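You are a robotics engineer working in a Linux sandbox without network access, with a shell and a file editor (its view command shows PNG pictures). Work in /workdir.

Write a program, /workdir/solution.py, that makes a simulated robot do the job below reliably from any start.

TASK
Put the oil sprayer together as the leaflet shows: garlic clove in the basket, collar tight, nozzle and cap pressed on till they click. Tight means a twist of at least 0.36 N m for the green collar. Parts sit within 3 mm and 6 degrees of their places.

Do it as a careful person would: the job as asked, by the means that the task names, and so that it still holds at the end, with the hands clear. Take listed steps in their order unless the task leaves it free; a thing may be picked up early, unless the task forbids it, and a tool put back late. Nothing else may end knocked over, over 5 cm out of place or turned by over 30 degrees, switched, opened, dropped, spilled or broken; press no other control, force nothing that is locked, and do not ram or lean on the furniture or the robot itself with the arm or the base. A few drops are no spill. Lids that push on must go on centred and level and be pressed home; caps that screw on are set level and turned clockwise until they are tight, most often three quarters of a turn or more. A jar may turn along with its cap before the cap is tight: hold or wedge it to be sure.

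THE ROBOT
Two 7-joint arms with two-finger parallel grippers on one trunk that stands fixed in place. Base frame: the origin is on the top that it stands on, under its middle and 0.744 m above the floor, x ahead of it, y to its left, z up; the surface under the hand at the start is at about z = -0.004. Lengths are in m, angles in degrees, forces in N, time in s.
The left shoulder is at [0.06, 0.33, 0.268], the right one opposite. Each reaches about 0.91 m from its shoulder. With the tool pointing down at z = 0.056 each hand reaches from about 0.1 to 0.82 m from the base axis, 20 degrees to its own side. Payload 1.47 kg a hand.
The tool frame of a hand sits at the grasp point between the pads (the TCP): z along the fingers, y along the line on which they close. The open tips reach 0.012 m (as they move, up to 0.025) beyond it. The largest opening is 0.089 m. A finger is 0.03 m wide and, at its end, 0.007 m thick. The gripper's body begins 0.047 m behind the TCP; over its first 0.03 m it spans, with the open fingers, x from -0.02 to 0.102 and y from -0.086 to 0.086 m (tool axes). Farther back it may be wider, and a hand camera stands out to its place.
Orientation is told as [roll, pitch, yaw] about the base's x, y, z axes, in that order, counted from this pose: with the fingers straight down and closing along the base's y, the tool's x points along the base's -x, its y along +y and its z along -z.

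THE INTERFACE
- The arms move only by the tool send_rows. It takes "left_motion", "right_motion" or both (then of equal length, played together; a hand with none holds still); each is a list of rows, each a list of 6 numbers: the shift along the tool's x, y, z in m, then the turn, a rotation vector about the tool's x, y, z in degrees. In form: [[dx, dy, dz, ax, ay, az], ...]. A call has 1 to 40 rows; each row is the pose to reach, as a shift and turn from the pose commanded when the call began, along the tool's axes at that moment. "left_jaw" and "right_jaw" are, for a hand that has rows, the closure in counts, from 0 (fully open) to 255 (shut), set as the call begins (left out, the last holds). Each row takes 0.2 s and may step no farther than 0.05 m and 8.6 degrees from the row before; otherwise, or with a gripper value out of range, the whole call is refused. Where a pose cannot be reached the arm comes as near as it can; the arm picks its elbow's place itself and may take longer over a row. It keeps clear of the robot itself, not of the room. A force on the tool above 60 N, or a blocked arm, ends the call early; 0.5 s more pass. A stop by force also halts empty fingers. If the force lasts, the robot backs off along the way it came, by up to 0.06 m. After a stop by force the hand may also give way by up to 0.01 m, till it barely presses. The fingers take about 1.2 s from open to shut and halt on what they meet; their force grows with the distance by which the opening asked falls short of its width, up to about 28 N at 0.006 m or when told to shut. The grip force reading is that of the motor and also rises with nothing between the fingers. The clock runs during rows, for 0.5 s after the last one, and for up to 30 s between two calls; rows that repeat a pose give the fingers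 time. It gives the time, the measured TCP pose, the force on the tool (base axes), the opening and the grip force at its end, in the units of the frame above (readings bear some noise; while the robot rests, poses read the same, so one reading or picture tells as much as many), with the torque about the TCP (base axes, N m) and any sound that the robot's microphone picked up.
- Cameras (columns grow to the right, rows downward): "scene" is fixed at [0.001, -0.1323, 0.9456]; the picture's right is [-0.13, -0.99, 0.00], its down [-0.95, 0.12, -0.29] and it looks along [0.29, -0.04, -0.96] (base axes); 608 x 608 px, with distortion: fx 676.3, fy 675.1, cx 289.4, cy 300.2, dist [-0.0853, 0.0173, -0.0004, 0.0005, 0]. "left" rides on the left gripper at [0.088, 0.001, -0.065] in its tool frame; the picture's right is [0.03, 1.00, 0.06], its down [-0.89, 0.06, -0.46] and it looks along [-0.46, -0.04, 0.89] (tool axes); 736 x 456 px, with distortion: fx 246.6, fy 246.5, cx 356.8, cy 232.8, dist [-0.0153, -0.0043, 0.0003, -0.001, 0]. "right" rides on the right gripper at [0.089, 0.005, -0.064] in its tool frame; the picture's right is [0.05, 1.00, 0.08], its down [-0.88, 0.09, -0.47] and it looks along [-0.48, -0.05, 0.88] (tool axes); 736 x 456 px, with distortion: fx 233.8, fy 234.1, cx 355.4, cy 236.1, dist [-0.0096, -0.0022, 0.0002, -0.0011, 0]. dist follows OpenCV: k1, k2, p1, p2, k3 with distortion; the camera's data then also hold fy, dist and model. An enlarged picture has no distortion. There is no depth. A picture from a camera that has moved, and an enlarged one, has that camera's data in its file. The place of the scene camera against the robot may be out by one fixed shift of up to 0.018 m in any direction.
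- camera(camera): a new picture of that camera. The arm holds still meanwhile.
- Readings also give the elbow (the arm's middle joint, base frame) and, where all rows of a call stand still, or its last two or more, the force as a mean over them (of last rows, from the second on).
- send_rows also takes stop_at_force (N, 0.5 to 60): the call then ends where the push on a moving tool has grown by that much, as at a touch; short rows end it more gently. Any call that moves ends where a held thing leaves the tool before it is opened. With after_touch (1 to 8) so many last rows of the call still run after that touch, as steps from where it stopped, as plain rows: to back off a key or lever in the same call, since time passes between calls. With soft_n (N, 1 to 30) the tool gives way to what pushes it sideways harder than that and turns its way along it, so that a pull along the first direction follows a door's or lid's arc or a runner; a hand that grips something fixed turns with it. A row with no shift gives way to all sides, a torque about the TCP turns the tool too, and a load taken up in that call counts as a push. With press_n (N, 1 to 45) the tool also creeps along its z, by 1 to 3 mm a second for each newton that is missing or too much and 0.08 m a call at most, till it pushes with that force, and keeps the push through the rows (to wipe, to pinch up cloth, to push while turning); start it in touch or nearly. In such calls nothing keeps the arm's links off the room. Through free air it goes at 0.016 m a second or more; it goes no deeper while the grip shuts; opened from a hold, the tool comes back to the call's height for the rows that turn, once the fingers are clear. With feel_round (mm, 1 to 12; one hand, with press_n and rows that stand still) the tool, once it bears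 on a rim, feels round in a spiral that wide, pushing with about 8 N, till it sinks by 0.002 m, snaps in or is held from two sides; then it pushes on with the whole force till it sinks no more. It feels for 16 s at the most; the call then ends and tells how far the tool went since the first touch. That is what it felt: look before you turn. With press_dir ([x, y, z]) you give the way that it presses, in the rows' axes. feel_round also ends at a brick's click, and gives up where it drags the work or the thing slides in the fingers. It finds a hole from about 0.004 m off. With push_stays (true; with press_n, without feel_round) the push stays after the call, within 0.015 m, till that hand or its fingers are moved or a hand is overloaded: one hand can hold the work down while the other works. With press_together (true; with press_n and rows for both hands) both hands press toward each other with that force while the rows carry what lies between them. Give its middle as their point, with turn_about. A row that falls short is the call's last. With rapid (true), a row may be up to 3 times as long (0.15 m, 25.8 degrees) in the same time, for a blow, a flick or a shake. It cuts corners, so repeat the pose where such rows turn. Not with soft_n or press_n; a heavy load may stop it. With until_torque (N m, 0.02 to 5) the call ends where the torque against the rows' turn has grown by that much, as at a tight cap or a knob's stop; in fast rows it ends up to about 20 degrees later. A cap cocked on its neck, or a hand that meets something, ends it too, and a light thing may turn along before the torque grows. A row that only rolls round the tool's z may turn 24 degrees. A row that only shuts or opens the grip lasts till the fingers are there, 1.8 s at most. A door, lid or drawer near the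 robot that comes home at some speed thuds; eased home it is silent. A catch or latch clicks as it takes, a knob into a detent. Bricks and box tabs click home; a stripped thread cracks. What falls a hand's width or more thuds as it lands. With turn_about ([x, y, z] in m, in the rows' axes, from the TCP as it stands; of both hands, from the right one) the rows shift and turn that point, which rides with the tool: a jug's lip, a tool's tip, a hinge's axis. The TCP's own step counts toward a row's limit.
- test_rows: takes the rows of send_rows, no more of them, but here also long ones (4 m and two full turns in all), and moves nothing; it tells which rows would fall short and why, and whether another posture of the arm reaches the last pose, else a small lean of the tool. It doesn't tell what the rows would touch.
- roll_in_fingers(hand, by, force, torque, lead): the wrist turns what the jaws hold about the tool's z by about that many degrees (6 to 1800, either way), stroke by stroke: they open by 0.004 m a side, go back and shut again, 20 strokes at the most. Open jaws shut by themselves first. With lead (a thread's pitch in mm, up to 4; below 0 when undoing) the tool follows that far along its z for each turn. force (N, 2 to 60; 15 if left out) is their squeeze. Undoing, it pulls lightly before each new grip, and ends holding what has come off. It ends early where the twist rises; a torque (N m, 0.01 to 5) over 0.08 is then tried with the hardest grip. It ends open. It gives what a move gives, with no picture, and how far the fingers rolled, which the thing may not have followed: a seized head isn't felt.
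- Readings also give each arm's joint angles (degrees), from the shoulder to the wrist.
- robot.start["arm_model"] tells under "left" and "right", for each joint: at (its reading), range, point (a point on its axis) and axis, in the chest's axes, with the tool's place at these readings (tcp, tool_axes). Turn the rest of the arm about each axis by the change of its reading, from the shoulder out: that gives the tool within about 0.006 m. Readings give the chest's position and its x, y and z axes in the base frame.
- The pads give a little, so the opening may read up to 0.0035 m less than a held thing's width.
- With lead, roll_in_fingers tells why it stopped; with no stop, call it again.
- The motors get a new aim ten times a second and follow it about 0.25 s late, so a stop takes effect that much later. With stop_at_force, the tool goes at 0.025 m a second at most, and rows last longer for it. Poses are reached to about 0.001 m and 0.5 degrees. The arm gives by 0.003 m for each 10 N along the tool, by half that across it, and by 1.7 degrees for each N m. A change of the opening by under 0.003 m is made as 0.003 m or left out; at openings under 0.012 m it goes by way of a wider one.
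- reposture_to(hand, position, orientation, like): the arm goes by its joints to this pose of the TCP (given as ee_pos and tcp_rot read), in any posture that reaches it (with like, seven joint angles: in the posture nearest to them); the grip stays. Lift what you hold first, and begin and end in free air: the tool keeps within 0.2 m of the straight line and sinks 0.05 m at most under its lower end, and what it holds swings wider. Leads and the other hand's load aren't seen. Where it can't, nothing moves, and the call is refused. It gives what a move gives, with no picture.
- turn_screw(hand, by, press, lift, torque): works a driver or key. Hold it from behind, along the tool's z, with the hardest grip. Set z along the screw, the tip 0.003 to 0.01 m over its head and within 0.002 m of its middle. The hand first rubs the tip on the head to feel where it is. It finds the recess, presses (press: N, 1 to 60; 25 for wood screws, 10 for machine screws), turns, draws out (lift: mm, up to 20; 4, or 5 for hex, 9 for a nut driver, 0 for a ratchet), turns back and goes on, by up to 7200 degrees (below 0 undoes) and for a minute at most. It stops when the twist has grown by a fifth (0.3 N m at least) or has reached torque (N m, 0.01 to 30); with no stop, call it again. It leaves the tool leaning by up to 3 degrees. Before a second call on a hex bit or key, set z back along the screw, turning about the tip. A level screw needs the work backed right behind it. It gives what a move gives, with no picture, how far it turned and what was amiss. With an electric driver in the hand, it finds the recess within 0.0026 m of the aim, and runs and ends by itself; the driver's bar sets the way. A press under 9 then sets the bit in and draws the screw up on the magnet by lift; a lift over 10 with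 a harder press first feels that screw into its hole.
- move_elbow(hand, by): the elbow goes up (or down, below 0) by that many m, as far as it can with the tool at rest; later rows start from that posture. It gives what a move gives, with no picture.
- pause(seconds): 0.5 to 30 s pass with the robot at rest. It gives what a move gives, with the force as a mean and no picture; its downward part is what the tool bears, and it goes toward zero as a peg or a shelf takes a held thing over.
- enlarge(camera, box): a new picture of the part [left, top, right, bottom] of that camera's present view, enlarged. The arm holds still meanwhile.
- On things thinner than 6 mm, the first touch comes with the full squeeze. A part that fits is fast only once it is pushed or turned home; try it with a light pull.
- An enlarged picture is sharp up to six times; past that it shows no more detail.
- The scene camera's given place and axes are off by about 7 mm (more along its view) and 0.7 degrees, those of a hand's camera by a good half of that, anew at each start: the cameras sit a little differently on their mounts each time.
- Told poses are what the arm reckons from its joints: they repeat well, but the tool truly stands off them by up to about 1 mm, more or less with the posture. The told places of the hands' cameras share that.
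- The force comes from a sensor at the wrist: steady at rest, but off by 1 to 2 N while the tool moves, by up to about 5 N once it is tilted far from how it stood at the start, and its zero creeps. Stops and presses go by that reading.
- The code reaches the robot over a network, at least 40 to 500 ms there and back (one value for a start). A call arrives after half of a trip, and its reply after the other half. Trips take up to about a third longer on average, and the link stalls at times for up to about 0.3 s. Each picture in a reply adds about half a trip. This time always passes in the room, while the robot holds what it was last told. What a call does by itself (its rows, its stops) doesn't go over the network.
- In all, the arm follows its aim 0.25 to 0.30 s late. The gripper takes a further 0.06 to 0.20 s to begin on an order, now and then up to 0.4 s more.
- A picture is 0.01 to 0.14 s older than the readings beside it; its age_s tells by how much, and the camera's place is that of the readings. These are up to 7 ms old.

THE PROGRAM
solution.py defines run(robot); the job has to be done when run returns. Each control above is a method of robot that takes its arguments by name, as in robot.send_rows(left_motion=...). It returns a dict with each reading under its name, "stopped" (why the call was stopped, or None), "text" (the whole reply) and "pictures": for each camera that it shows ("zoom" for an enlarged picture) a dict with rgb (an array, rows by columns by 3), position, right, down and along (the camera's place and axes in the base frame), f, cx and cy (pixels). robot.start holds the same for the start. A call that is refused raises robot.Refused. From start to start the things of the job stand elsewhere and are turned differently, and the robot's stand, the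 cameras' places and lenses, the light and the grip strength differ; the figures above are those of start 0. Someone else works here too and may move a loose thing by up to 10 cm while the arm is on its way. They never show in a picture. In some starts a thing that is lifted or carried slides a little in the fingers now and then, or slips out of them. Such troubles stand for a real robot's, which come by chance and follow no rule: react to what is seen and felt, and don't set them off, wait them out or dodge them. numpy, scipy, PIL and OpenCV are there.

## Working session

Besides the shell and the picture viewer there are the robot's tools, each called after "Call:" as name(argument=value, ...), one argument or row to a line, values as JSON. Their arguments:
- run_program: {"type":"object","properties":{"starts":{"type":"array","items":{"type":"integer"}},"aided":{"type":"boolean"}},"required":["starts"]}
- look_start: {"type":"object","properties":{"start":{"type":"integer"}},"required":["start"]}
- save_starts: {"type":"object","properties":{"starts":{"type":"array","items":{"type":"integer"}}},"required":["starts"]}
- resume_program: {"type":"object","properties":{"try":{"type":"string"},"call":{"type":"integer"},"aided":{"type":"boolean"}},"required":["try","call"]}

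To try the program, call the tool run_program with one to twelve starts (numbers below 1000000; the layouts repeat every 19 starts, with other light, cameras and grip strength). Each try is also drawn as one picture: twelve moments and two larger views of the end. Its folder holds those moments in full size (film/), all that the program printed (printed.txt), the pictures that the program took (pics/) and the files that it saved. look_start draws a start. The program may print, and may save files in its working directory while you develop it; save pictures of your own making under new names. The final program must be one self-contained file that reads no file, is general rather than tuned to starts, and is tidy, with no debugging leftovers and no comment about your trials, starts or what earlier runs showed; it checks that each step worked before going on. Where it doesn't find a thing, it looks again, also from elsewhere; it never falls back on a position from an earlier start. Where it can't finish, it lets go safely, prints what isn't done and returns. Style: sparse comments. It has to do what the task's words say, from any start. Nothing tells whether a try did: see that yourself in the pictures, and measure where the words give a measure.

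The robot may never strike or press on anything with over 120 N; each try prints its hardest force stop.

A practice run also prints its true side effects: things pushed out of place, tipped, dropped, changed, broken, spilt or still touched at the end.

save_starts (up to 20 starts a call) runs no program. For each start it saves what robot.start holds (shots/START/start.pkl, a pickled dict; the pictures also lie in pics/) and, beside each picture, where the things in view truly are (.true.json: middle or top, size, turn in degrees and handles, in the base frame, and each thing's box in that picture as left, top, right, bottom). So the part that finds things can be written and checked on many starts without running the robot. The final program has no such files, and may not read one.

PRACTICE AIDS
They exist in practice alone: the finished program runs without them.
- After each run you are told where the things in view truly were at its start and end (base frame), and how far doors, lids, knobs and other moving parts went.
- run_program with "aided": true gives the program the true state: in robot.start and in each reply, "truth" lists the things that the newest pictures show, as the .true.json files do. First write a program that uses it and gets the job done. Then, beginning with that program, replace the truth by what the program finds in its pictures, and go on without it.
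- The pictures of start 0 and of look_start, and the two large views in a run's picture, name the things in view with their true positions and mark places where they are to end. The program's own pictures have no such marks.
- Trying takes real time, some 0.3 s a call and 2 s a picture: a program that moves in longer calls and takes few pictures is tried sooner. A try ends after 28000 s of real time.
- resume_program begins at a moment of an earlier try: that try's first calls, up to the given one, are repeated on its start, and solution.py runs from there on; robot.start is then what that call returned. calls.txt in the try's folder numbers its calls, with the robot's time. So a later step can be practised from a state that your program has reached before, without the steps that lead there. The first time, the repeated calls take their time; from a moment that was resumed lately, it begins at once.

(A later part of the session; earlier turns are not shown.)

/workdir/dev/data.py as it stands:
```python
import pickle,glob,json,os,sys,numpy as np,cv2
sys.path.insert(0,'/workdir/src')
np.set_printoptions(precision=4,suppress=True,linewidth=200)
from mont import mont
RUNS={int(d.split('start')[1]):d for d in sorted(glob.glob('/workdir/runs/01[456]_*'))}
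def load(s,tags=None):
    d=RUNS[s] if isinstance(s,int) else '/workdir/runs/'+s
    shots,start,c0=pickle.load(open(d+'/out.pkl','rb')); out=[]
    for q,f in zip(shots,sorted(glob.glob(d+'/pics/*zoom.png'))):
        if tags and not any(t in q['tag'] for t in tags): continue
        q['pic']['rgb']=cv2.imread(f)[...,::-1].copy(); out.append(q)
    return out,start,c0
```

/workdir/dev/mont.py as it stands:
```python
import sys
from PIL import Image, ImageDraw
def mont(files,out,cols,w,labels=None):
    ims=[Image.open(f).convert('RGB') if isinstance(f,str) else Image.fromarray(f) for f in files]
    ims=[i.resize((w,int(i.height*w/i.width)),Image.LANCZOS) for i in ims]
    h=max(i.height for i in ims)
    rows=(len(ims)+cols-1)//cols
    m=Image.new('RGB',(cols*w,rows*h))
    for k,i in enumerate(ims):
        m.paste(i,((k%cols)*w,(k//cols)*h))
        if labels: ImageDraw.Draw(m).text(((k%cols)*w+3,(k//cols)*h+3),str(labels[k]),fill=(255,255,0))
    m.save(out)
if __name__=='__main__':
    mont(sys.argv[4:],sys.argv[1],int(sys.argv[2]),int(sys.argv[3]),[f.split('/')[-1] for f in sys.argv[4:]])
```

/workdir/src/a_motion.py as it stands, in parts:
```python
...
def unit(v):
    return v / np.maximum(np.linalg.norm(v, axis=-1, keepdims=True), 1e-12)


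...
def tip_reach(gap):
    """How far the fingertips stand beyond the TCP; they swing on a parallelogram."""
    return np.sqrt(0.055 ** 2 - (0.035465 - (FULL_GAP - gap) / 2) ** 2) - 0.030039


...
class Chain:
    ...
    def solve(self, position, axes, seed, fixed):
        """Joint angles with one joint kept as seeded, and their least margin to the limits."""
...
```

View /workdir/pics/m2.png

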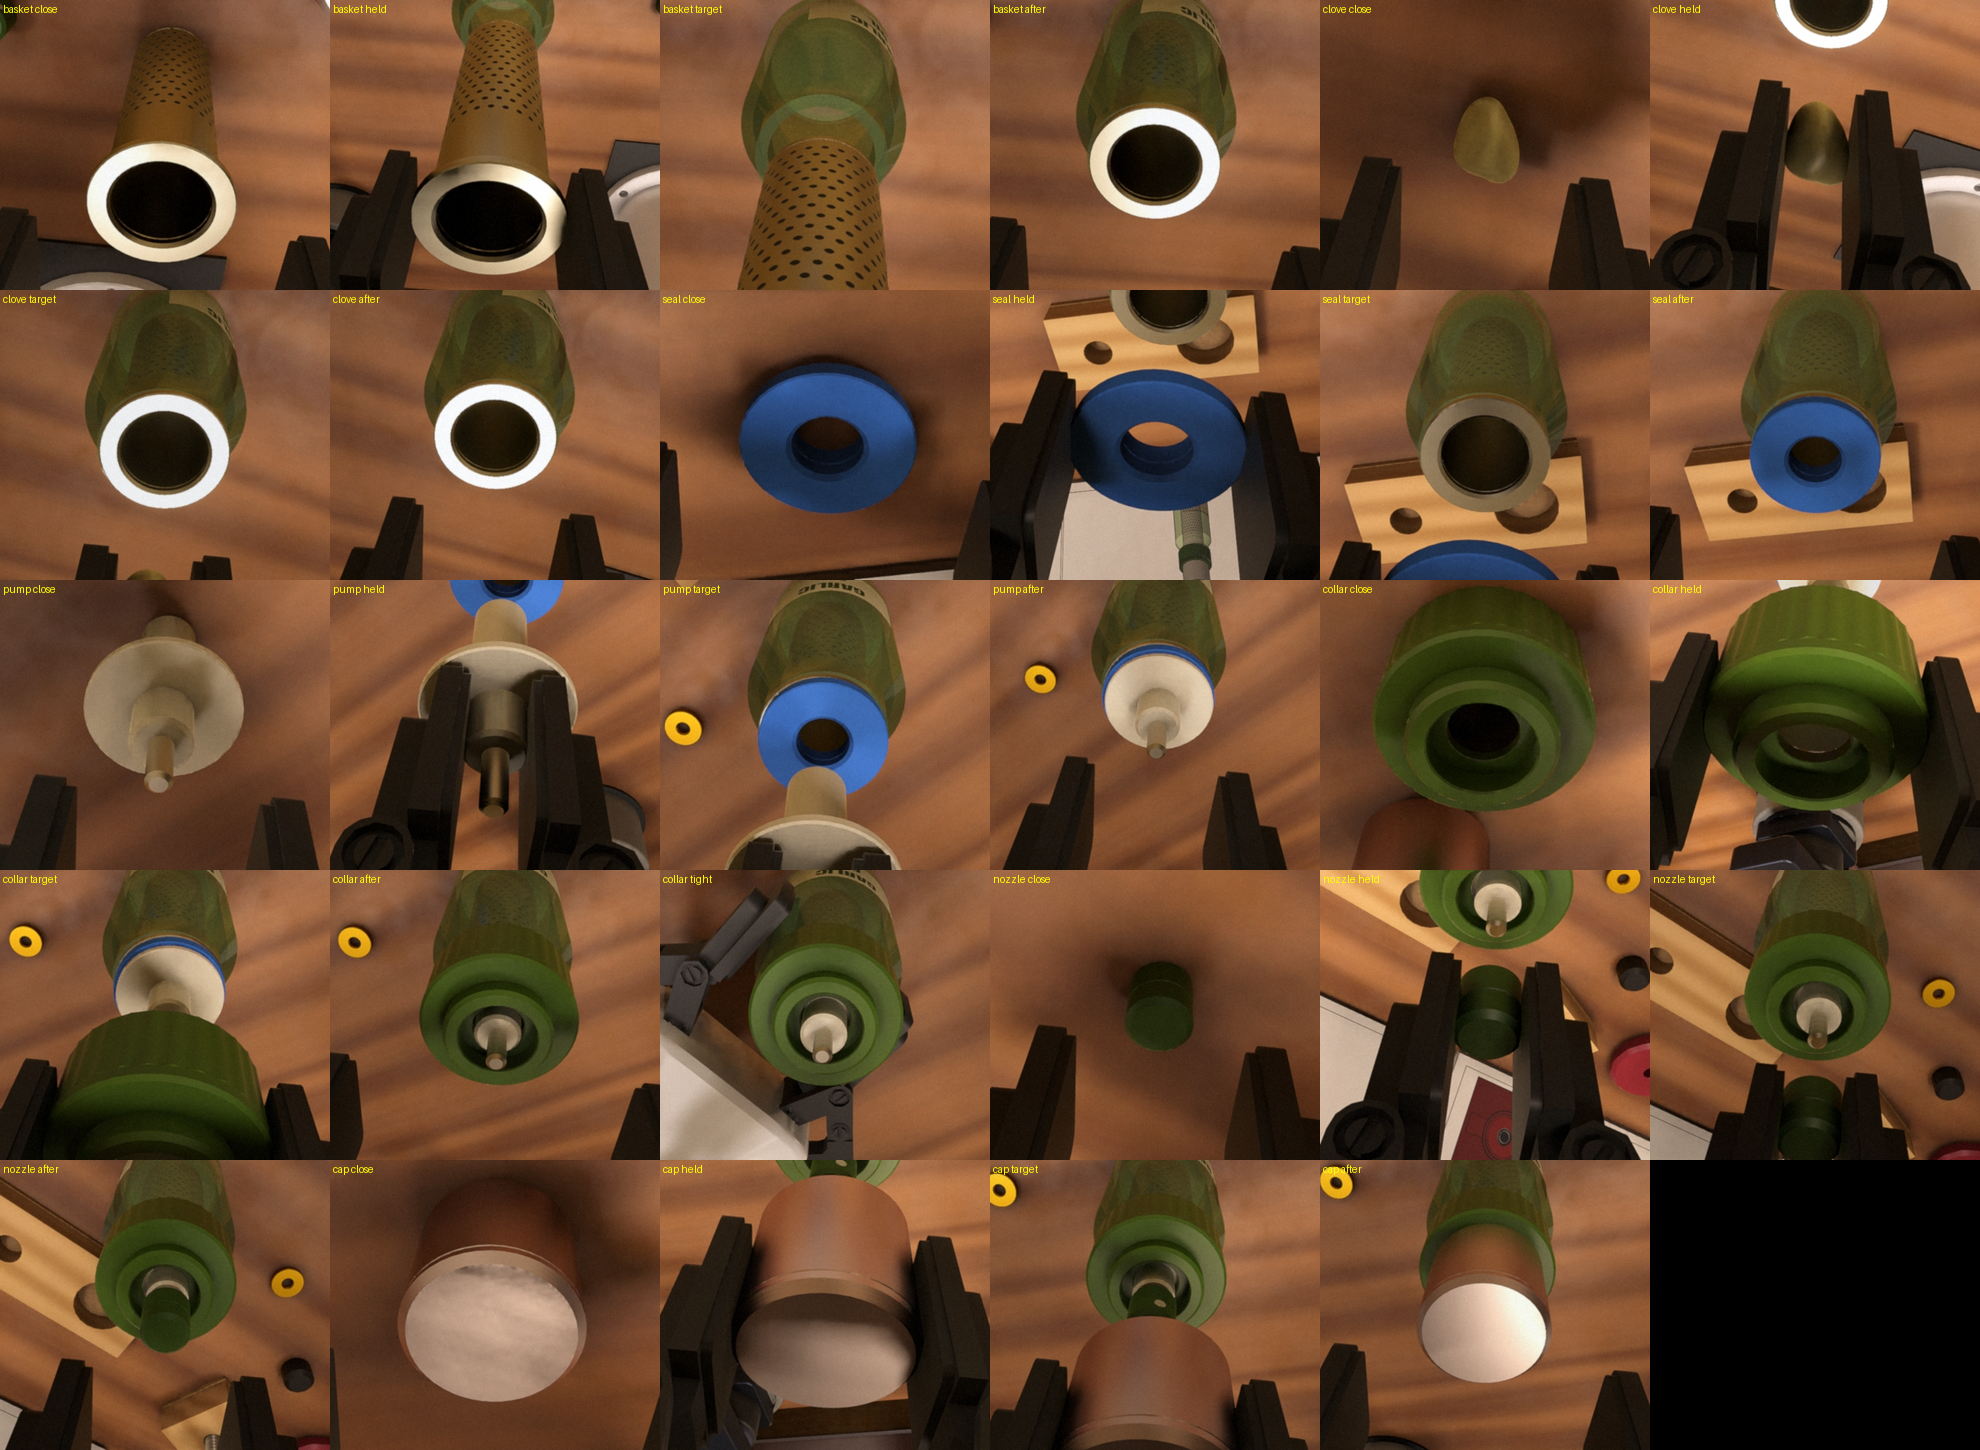

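```bash
cd /workdir && cat > src/b_view.py <<'E'
from a_motion import *


def cross_matrix(v):
    return np.cross(np.eye(3), v)


class View:
    """An enlarged picture of a hand camera, with the hand's pose when it was taken."""

    def __init__(self, picture, position, axes, gap, mount):
        self.rgb = np.ascontiguousarray(picture["rgb"], np.uint8)
        self.f = float(picture["f"])
        self.middle = np.array([picture["cx"], picture["cy"]]) - 0.5
        self.size = np.array(self.rgb.shape[1::-1])
        self.told = np.array(picture["position"]), np.column_stack([picture[k] for k in ("right", "down", "along")])
        self.hand = position, axes, gap
        self.tone = np.log(self.rgb.astype(np.float32) + 25)
        self.slopes = {}
        self.correct(mount)

    def correct(self, offset):
        """Sets the camera's place: the told one, shifted and turned (rad) in its own axes."""
        origin, axes = self.told
        self.offset = np.array(offset, float)
        self.origin = origin + axes @ offset[:3]
        self.axes = axes @ Rotation.from_rotvec(offset[3:]).as_matrix()

    def project(self, points):
        local = (points - self.origin) @ self.axes
        return self.middle + self.f * local[..., :2] / np.maximum(local[..., 2:], 1e-3)

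    def rays(self, pixels):
        return unit(np.insert((pixels - self.middle) / self.f, 2, 1.0, axis=-1)) @ self.axes.T

    def past_fingers(self, points, margin=0.0006):
        """Whether the line of sight to each point is clear of the hand's own fingers."""
        position, axes, gap = self.hand
        eye, sight = (self.origin - position) @ axes, (points - self.origin) @ axes + 1e-9
        half, tip = gap / 2, tip_reach(gap)
        clear = np.ones(points.shape[:-1], bool)
        for low, high in (([-0.015, half, tip - 0.05], [0.015, half + 0.007, tip]),
                          ([-0.015, half, tip - 0.05], [0.015, half + 0.014, tip - 0.008]),
                          ([-0.017, half, -0.06], [0.017, half + 0.034, tip - 0.036])):
            for mirror in (1, -1):
                a = ((np.array(low) - margin) * [1, mirror, 1] - eye) / sight
                b = ((np.array(high) + margin) * [1, mirror, 1] - eye) / sight
                enter, leave = np.minimum(a, b).max(-1), np.maximum(a, b).min(-1)
                clear &= (enter > leave) | (enter > 1)
        return clear

    def shows(self, points, margin=0.0006):
        pixels = self.project(points)
        return ((pixels > 2) & (pixels < self.size - 3)).all(-1) & self.past_fingers(points, margin)

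    def open_mask(self):
        pixels = np.mgrid[0:self.size[0]:4, 0:self.size[1]:4].T + 1.5
        mask = self.shows(self.origin + self.rays(pixels), 0.004).astype(np.uint8)
        return cv2.resize(mask, tuple(self.size), interpolation=cv2.INTER_NEAREST)

    def slope(self, blur):
        if blur not in self.slopes:
            smooth = cv2.GaussianBlur(self.tone, (0, 0), blur)
            gain = np.hypot(blur, 1.0) * 2.5 / 8
            self.slopes[blur] = [cv2.Sobel(smooth, -1, *d, scale=gain) for d in ((1, 0), (0, 1))]
        return self.slopes[blur]

    def flatten(self, image, corner, cell, shape, flags=cv2.INTER_LINEAR):
        """The image laid on a level plane through corner; rows run along x, columns along y."""
        lens = np.array([[self.f, 0, self.middle[0]], [0, self.f, self.middle[1]], [0, 0, 1]])
        plane = np.column_stack([[0, cell, 0], [cell, 0, 0], corner - self.origin])
        return cv2.warpPerspective(image, lens @ self.axes.T @ plane, tuple(shape[::-1]),
                                   flags=flags | cv2.WARP_INVERSE_MAP)


def sample(image, pixels):
    return cv2.remap(image, pixels.astype(np.float32), None, cv2.INTER_LINEAR)


MOUNT_DOUBT = np.array([0.003, 0.003, 0.004, 0.007, 0.007, 0.007])
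POSE_DOUBT = np.array([0.0004] * 3 + [0.001] * 3)


def calibrate(views):
    """Finds how the camera sits on its mount from features that several pictures share."""
    sift, found = cv2.SIFT_create(900, contrastThreshold=0.02), []
    for view in views:
        keys, looks = sift.detectAndCompute(cv2.cvtColor(view.rgb, cv2.COLOR_RGB2GRAY), view.open_mask())
        found.append((np.array([key.pt for key in keys]), looks))
    pairs, sights = [], []
    for i, j in zip(*np.triu_indices(len(views), 1)):
        if min(len(found[i][0]), len(found[j][0])) < 5:
            continue
        for best, second in cv2.BFMatcher().knnMatch(found[i][1], found[j][1], 2):
            if best.distance < 0.8 * second.distance:
                pairs.append((i, j))
                sights.append([views[v].rays(found[v][0][n]) @ views[v].axes
                               for v, n in ((i, best.queryIdx), (j, best.trainIdx))])
    pairs, sights = np.array(pairs), np.array(sights)
    told_origins, told_axes = (np.array([view.told[n] for view in views]) for n in (0, 1))

    def offsets(x):
        return x[:6] * MOUNT_DOUBT + x[6:].reshape(-1, 6) * POSE_DOUBT

    def misses(x):
        offset = offsets(x)
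        origins = told_origins + np.einsum("vij,vj->vi", told_axes, offset[:, :3])
        axes = told_axes @ Rotation.from_rotvec(offset[:, 3:]).as_matrix()
        a, b = np.einsum("nkij,nkj->kni", axes[pairs], sights)
        across = np.cross(a, b)
        base = origins[pairs[:, 1]] - origins[pairs[:, 0]]
        depth = np.sum(np.cross(base, b) * across, 1) / np.sum(across ** 2, 1)
        return np.sum(base * unit(across), 1), origins[pairs[:, 0]] + depth[:, None] * a

    x = np.zeros(6 + 6 * len(views))
    miss, points = misses(x)
    sane = (np.abs(miss) < 0.025) & (points[:, 2] > -0.04) & (points[:, 2] < 0.27)
    pairs, sights = pairs[sane], sights[sane]
    for spread in (0.008, 0.004, 0.002, 0.001, 0.0007, 0.0007):
        miss = misses(x)[0]
        jac = np.column_stack([misses(x + 0.01 * e)[0] - miss for e in np.eye(len(x))]) / 0.01
        weight = 0.5 / spread ** 2 / (1 + (miss / spread) ** 2) ** 2
        x -= np.linalg.solve((jac.T * weight) @ jac + np.eye(len(x)), jac.T @ (weight * miss) + x)
    for view, offset in zip(views, offsets(x)):
        view.correct(offset)
    miss, points = misses(x)
    return x[:6] * MOUNT_DOUBT, points[np.abs(miss) < 0.001]
E
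cat >> dev/data.py <<'E'
def view(q,mount=np.zeros(6)):
    from b_view import View
    v=View(q['pic'],q['p'],q['R'],q['gap'],mount); v.truth=q['truth']; v.tag=q['tag']; return v
def foot(t): return np.r_[t['centre'][:2],t['foot_top_z'][0]]
E
cd dev && cat > t1.py <<'E'
from data import *
from b_view import *
import time
ims=[]
for s in (1,7,10,15,17,19):
    S,st,c0=load(s,['survey']); V=[view(q) for q in S]; t=time.time(); m,P=calibrate(V)
    z0=S[-1]['truth']['bottle']['foot_top_z'][0]
    print(s,m*1000,len(P),round(time.time()-t,1),np.std([v.offset for v in V],0)*1000,z0,np.sum(abs(P[:,2]-z0)<.004))
    A=np.array([v.flatten(v.rgb,np.array([.08,-.75,z0+.011]),.0015,(350,700)) for v in V],float); M=np.array([v.flatten(v.open_mask(),np.array([.08,-.75,z0+.011]),.0015,(350,700)) for v in V],float)[...,None]
    im=((A*M).sum(0)/np.maximum(M.sum(0),1)).astype(np.uint8)
    for p in P: cv2.circle(im,(int((p[1]+.75)/.0015),int((p[0]-.08)/.0015)),1,(255,0,255))
    ims.append(im)
ims[-1]=cv2.applyColorMap((M.sum(0)*28).astype(np.uint8),cv2.COLORMAP_JET)[...,::-1]
mont(ims,'../pics/m.png',2,800)
E
python3 t1.py
```

```text
1 [-1.2119  1.9557 -1.8372  1.1545 -1.5989 -6.6592] 1640 1.5 [0.1366 0.069  0.1611 0.1883 0.4093 0.2556] -0.004 687
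7 [-1.571  -1.8823  7.5494 -4.1495  5.0229  3.6362] 899 1.3 [0.132  0.0662 0.1973 0.1531 0.4664 0.4173] -0.008 392
10 [-3.0383  1.8102  1.4289  7.6145 -1.2019 -6.0252] 1219 1.4 [0.0764 0.0647 0.0677 0.1896 0.1548 0.2937] -0.004 693
15 [-0.8749 -2.7881  2.4419 -2.5568 -1.2857 -3.4408] 1014 1.2 [0.0416 0.0484 0.0741 0.1277 0.1338 0.211 ] -0.009 640
17 [-1.0079  0.1403  1.6867  1.692   1.927   3.5659] 1487 1.3 [0.0778 0.049  0.1053 0.115  0.1584 0.1777] -0.002 713
19 [ 2.2962 -0.8504 -6.3745 -0.6051 -3.2478 -1.144 ] 1308 1.1 [0.0806 0.066  0.0972 0.2117 0.1505 0.1468] -0.004 666
```

View /workdir/pics/m.png

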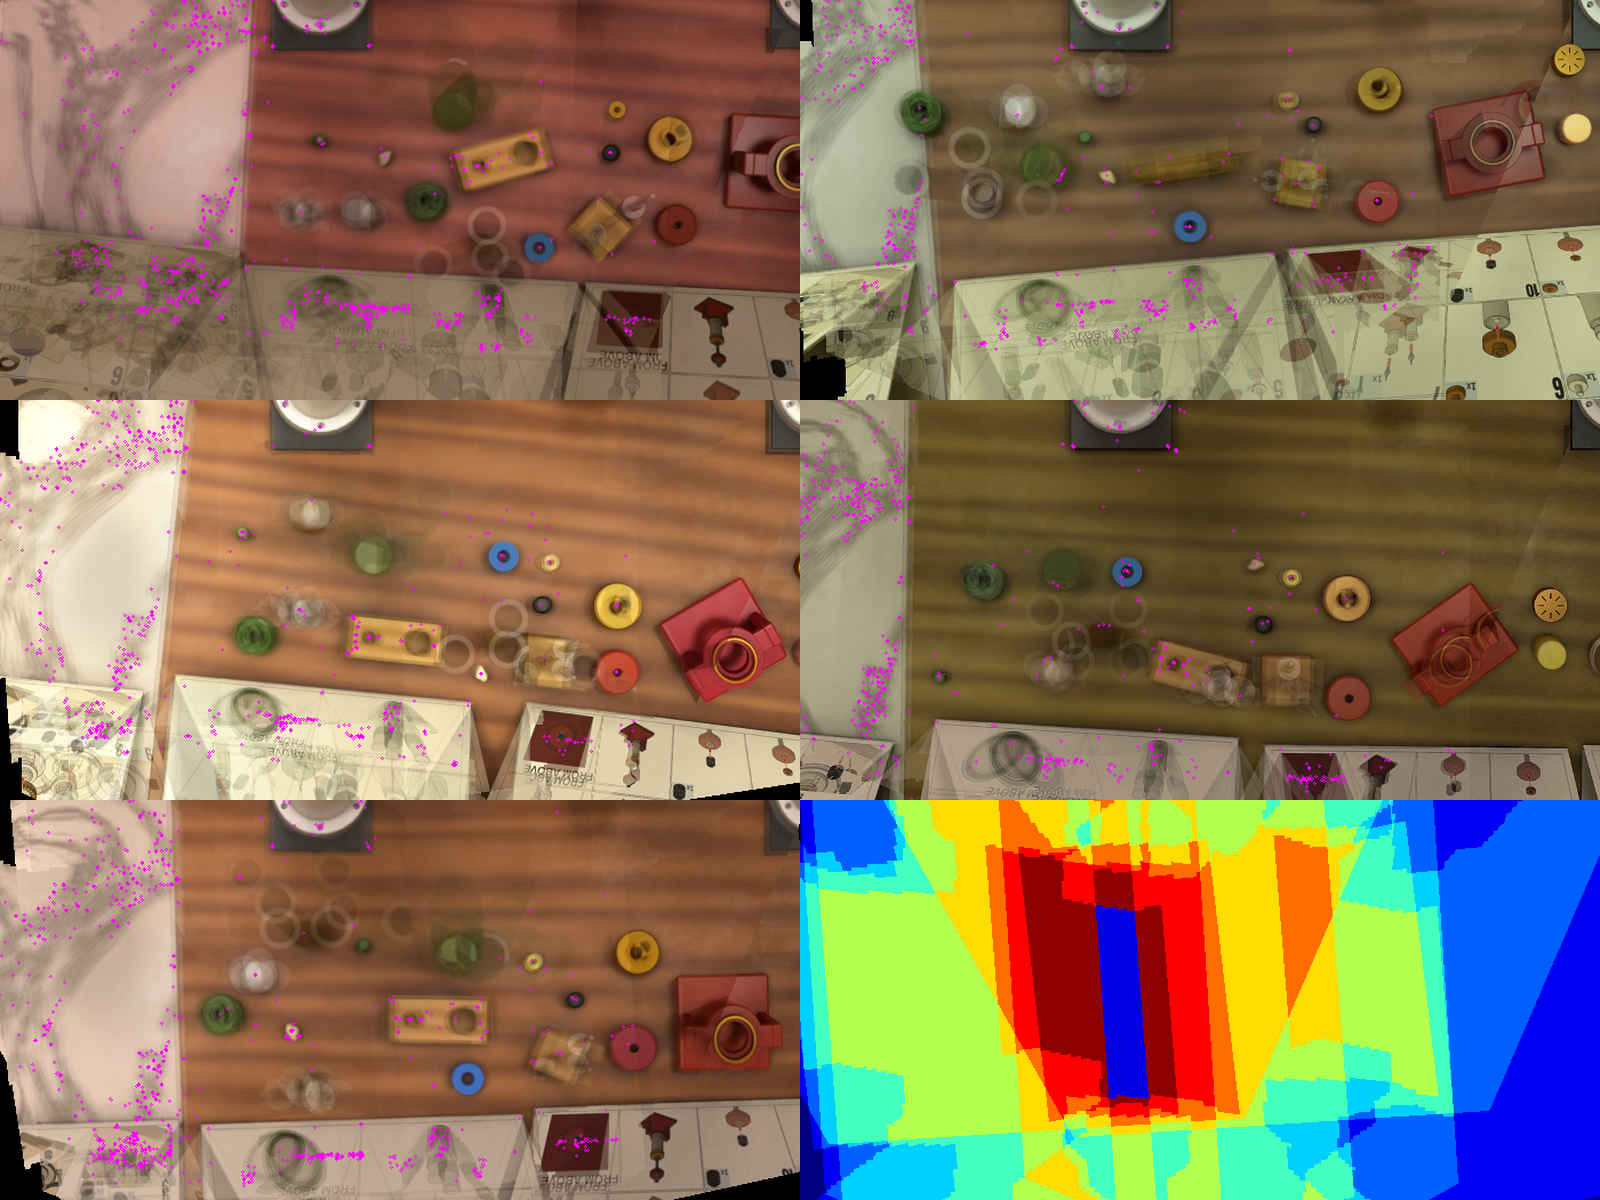

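```bash
cd /workdir/dev && cat >> data.py <<'E'
def survey(s):
    from b_view import calibrate
    S,st,c0=load(s,['survey']); V=[view(q) for q in S]; f=f'/workdir/dev/cache/{s}.pkl'
    if not os.path.exists(f):
        m,P=calibrate(V); pickle.dump((m,P,[v.offset for v in V]),open(f,'wb'))
    m,P,o=pickle.load(open(f,'rb'))
    for v,x in zip(V,o): v.correct(x)
    return V,m,P,S[-1]['truth']
E
mkdir -p cache; cat > t1.py <<'E'
from data import *
from b_view import *
ims=[]
for s in RUNS:
    V,m,P,T=survey(s)
    z0=T['bottle']['foot_top_z'][0]
    z=P[(P[:,2]<.02),2]; zz=np.median(z); Q=P[abs(P[:,2]-zz)<.003]
    print(s,(m*1000).round(1),len(P),'z0',z0,'err %.1f'%((np.median(Q[:,2])-z0)*1000),len(Q),'marble %.1f'%((np.median(Q[Q[:,1]<-.56,2])-z0)*1000), 'wood %.1f %d'%((np.median(Q[Q[:,1]>-.42,2])-z0)*1000,sum(Q[:,1]>-.42)))
    A=np.array([v.flatten(v.rgb,np.array([.16,-.66,z0+.011]),.0015,(270,490)) for v in V],float); M=np.array([v.flatten(v.open_mask(),np.array([.16,-.66,z0+.011]),.0015,(270,490)) for v in V],float)[...,None]
    ims.append(((A*M).sum(0)/np.maximum(M.sum(0),1)).astype(np.uint8))
mont(ims,'../pics/m.png',4,490,list(RUNS))
E
python3 t1.py 2>/dev/null
```

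```text
1 [-1.2  2.  -1.8  1.2 -1.6 -6.7] 1640 z0 -0.004 err 0.7 670 marble 0.7 wood 1.0 50
2 [-4.8 -2.5 -4.9 -0.6  5.6  2.1] 1600 z0 -0.003 err -0.1 1129 marble -0.1 wood 0.2 23
3 [-0.3  3.4 13.5  2.4 -0.2  4.6] 1144 z0 -0.004 err 1.9 454 marble 1.9 wood 2.8 20
4 [ 2.2 -3.1  9.3 -2.2 -2.7 -3.1] 1647 z0 0.0 err 0.5 1003 marble 0.6 wood 0.6 71
5 [-5.1 -0.2  0.6  8.5  3.2 -1.3] 1771 z0 -0.005 err -0.7 1106 marble -0.7 wood -1.1 10
6 [-1.2 -3.7 -2.7 -3.6  4.2  2.2] 1107 z0 -0.008 err 0.2 296 marble 0.4 wood 2.8 7
7 [-1.6 -1.9  7.5 -4.1  5.   3.6] 899 z0 -0.008 err -0.2 379 marble -0.3 wood 0.7 31
8 [ 1.1  3.7 -2.6 -2.5 -7.5  5.7] 1026 z0 -0.001 err -0.0 262 marble -0.1 wood 1.1 8
10 [-3.   1.8  1.4  7.6 -1.2 -6. ] 1219 z0 -0.004 err -0.1 673 marble -0.1 wood 0.9 31
11 [-3.1 -2.4  2.2 -3.1  0.8  0.1] 1218 z0 -0.004 err 0.4 523 marble 0.4 wood 2.1 22
12 [-0.9 -0.1 11.7  3.2  4.5  4.8] 906 z0 -0.001 err -0.2 420 marble -0.2 wood 0.1 18
13 [-2.1  1.1  5.   4.6 -0.3  1.9] 1346 z0 -0.008 err -0.2 416 marble -0.1 wood 0.4 22
14 [-3.6 -4.7  2.2 -3.5 -7.3 -1.2] 1008 z0 -0.003 err 0.7 515 marble 0.7 wood 0.9 14
15 [-0.9 -2.8  2.4 -2.6 -1.3 -3.4] 1014 z0 -0.009 err 1.0 624 marble 0.9 wood 1.8 33
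16 [-3.  -2.3  7.2 -5.7  1.4 -3.9] 1167 z0 -0.001 err -0.4 434 marble -0.3 wood -0.4 25
17 [-1.   0.1  1.7  1.7  1.9  3.6] 1487 z0 -0.002 err 0.0 683 marble 0.1 wood 0.3 31
18 [-0.9 -0.9 10.5 -0.5 -3.2  3.5] 1419 z0 -0.002 err 1.2 945 marble 1.2 wood 2.0 22
19 [ 2.3 -0.9 -6.4 -0.6 -3.2 -1.1] 1308 z0 -0.004 err -0.1 633 marble -0.1 wood 1.5 10
22 [-1.4 -1.9 -2.9  0.5  2.2  6.7] 1355 z0 -0.004 err -0.1 456 marble 0.0 wood 0.7 19
9 [-4.  -0.6 -4.2 -3.9 -0.9  2.7] 849 z0 -0.007 err 0.6 391 marble 0.5 wood 1.7 33
```

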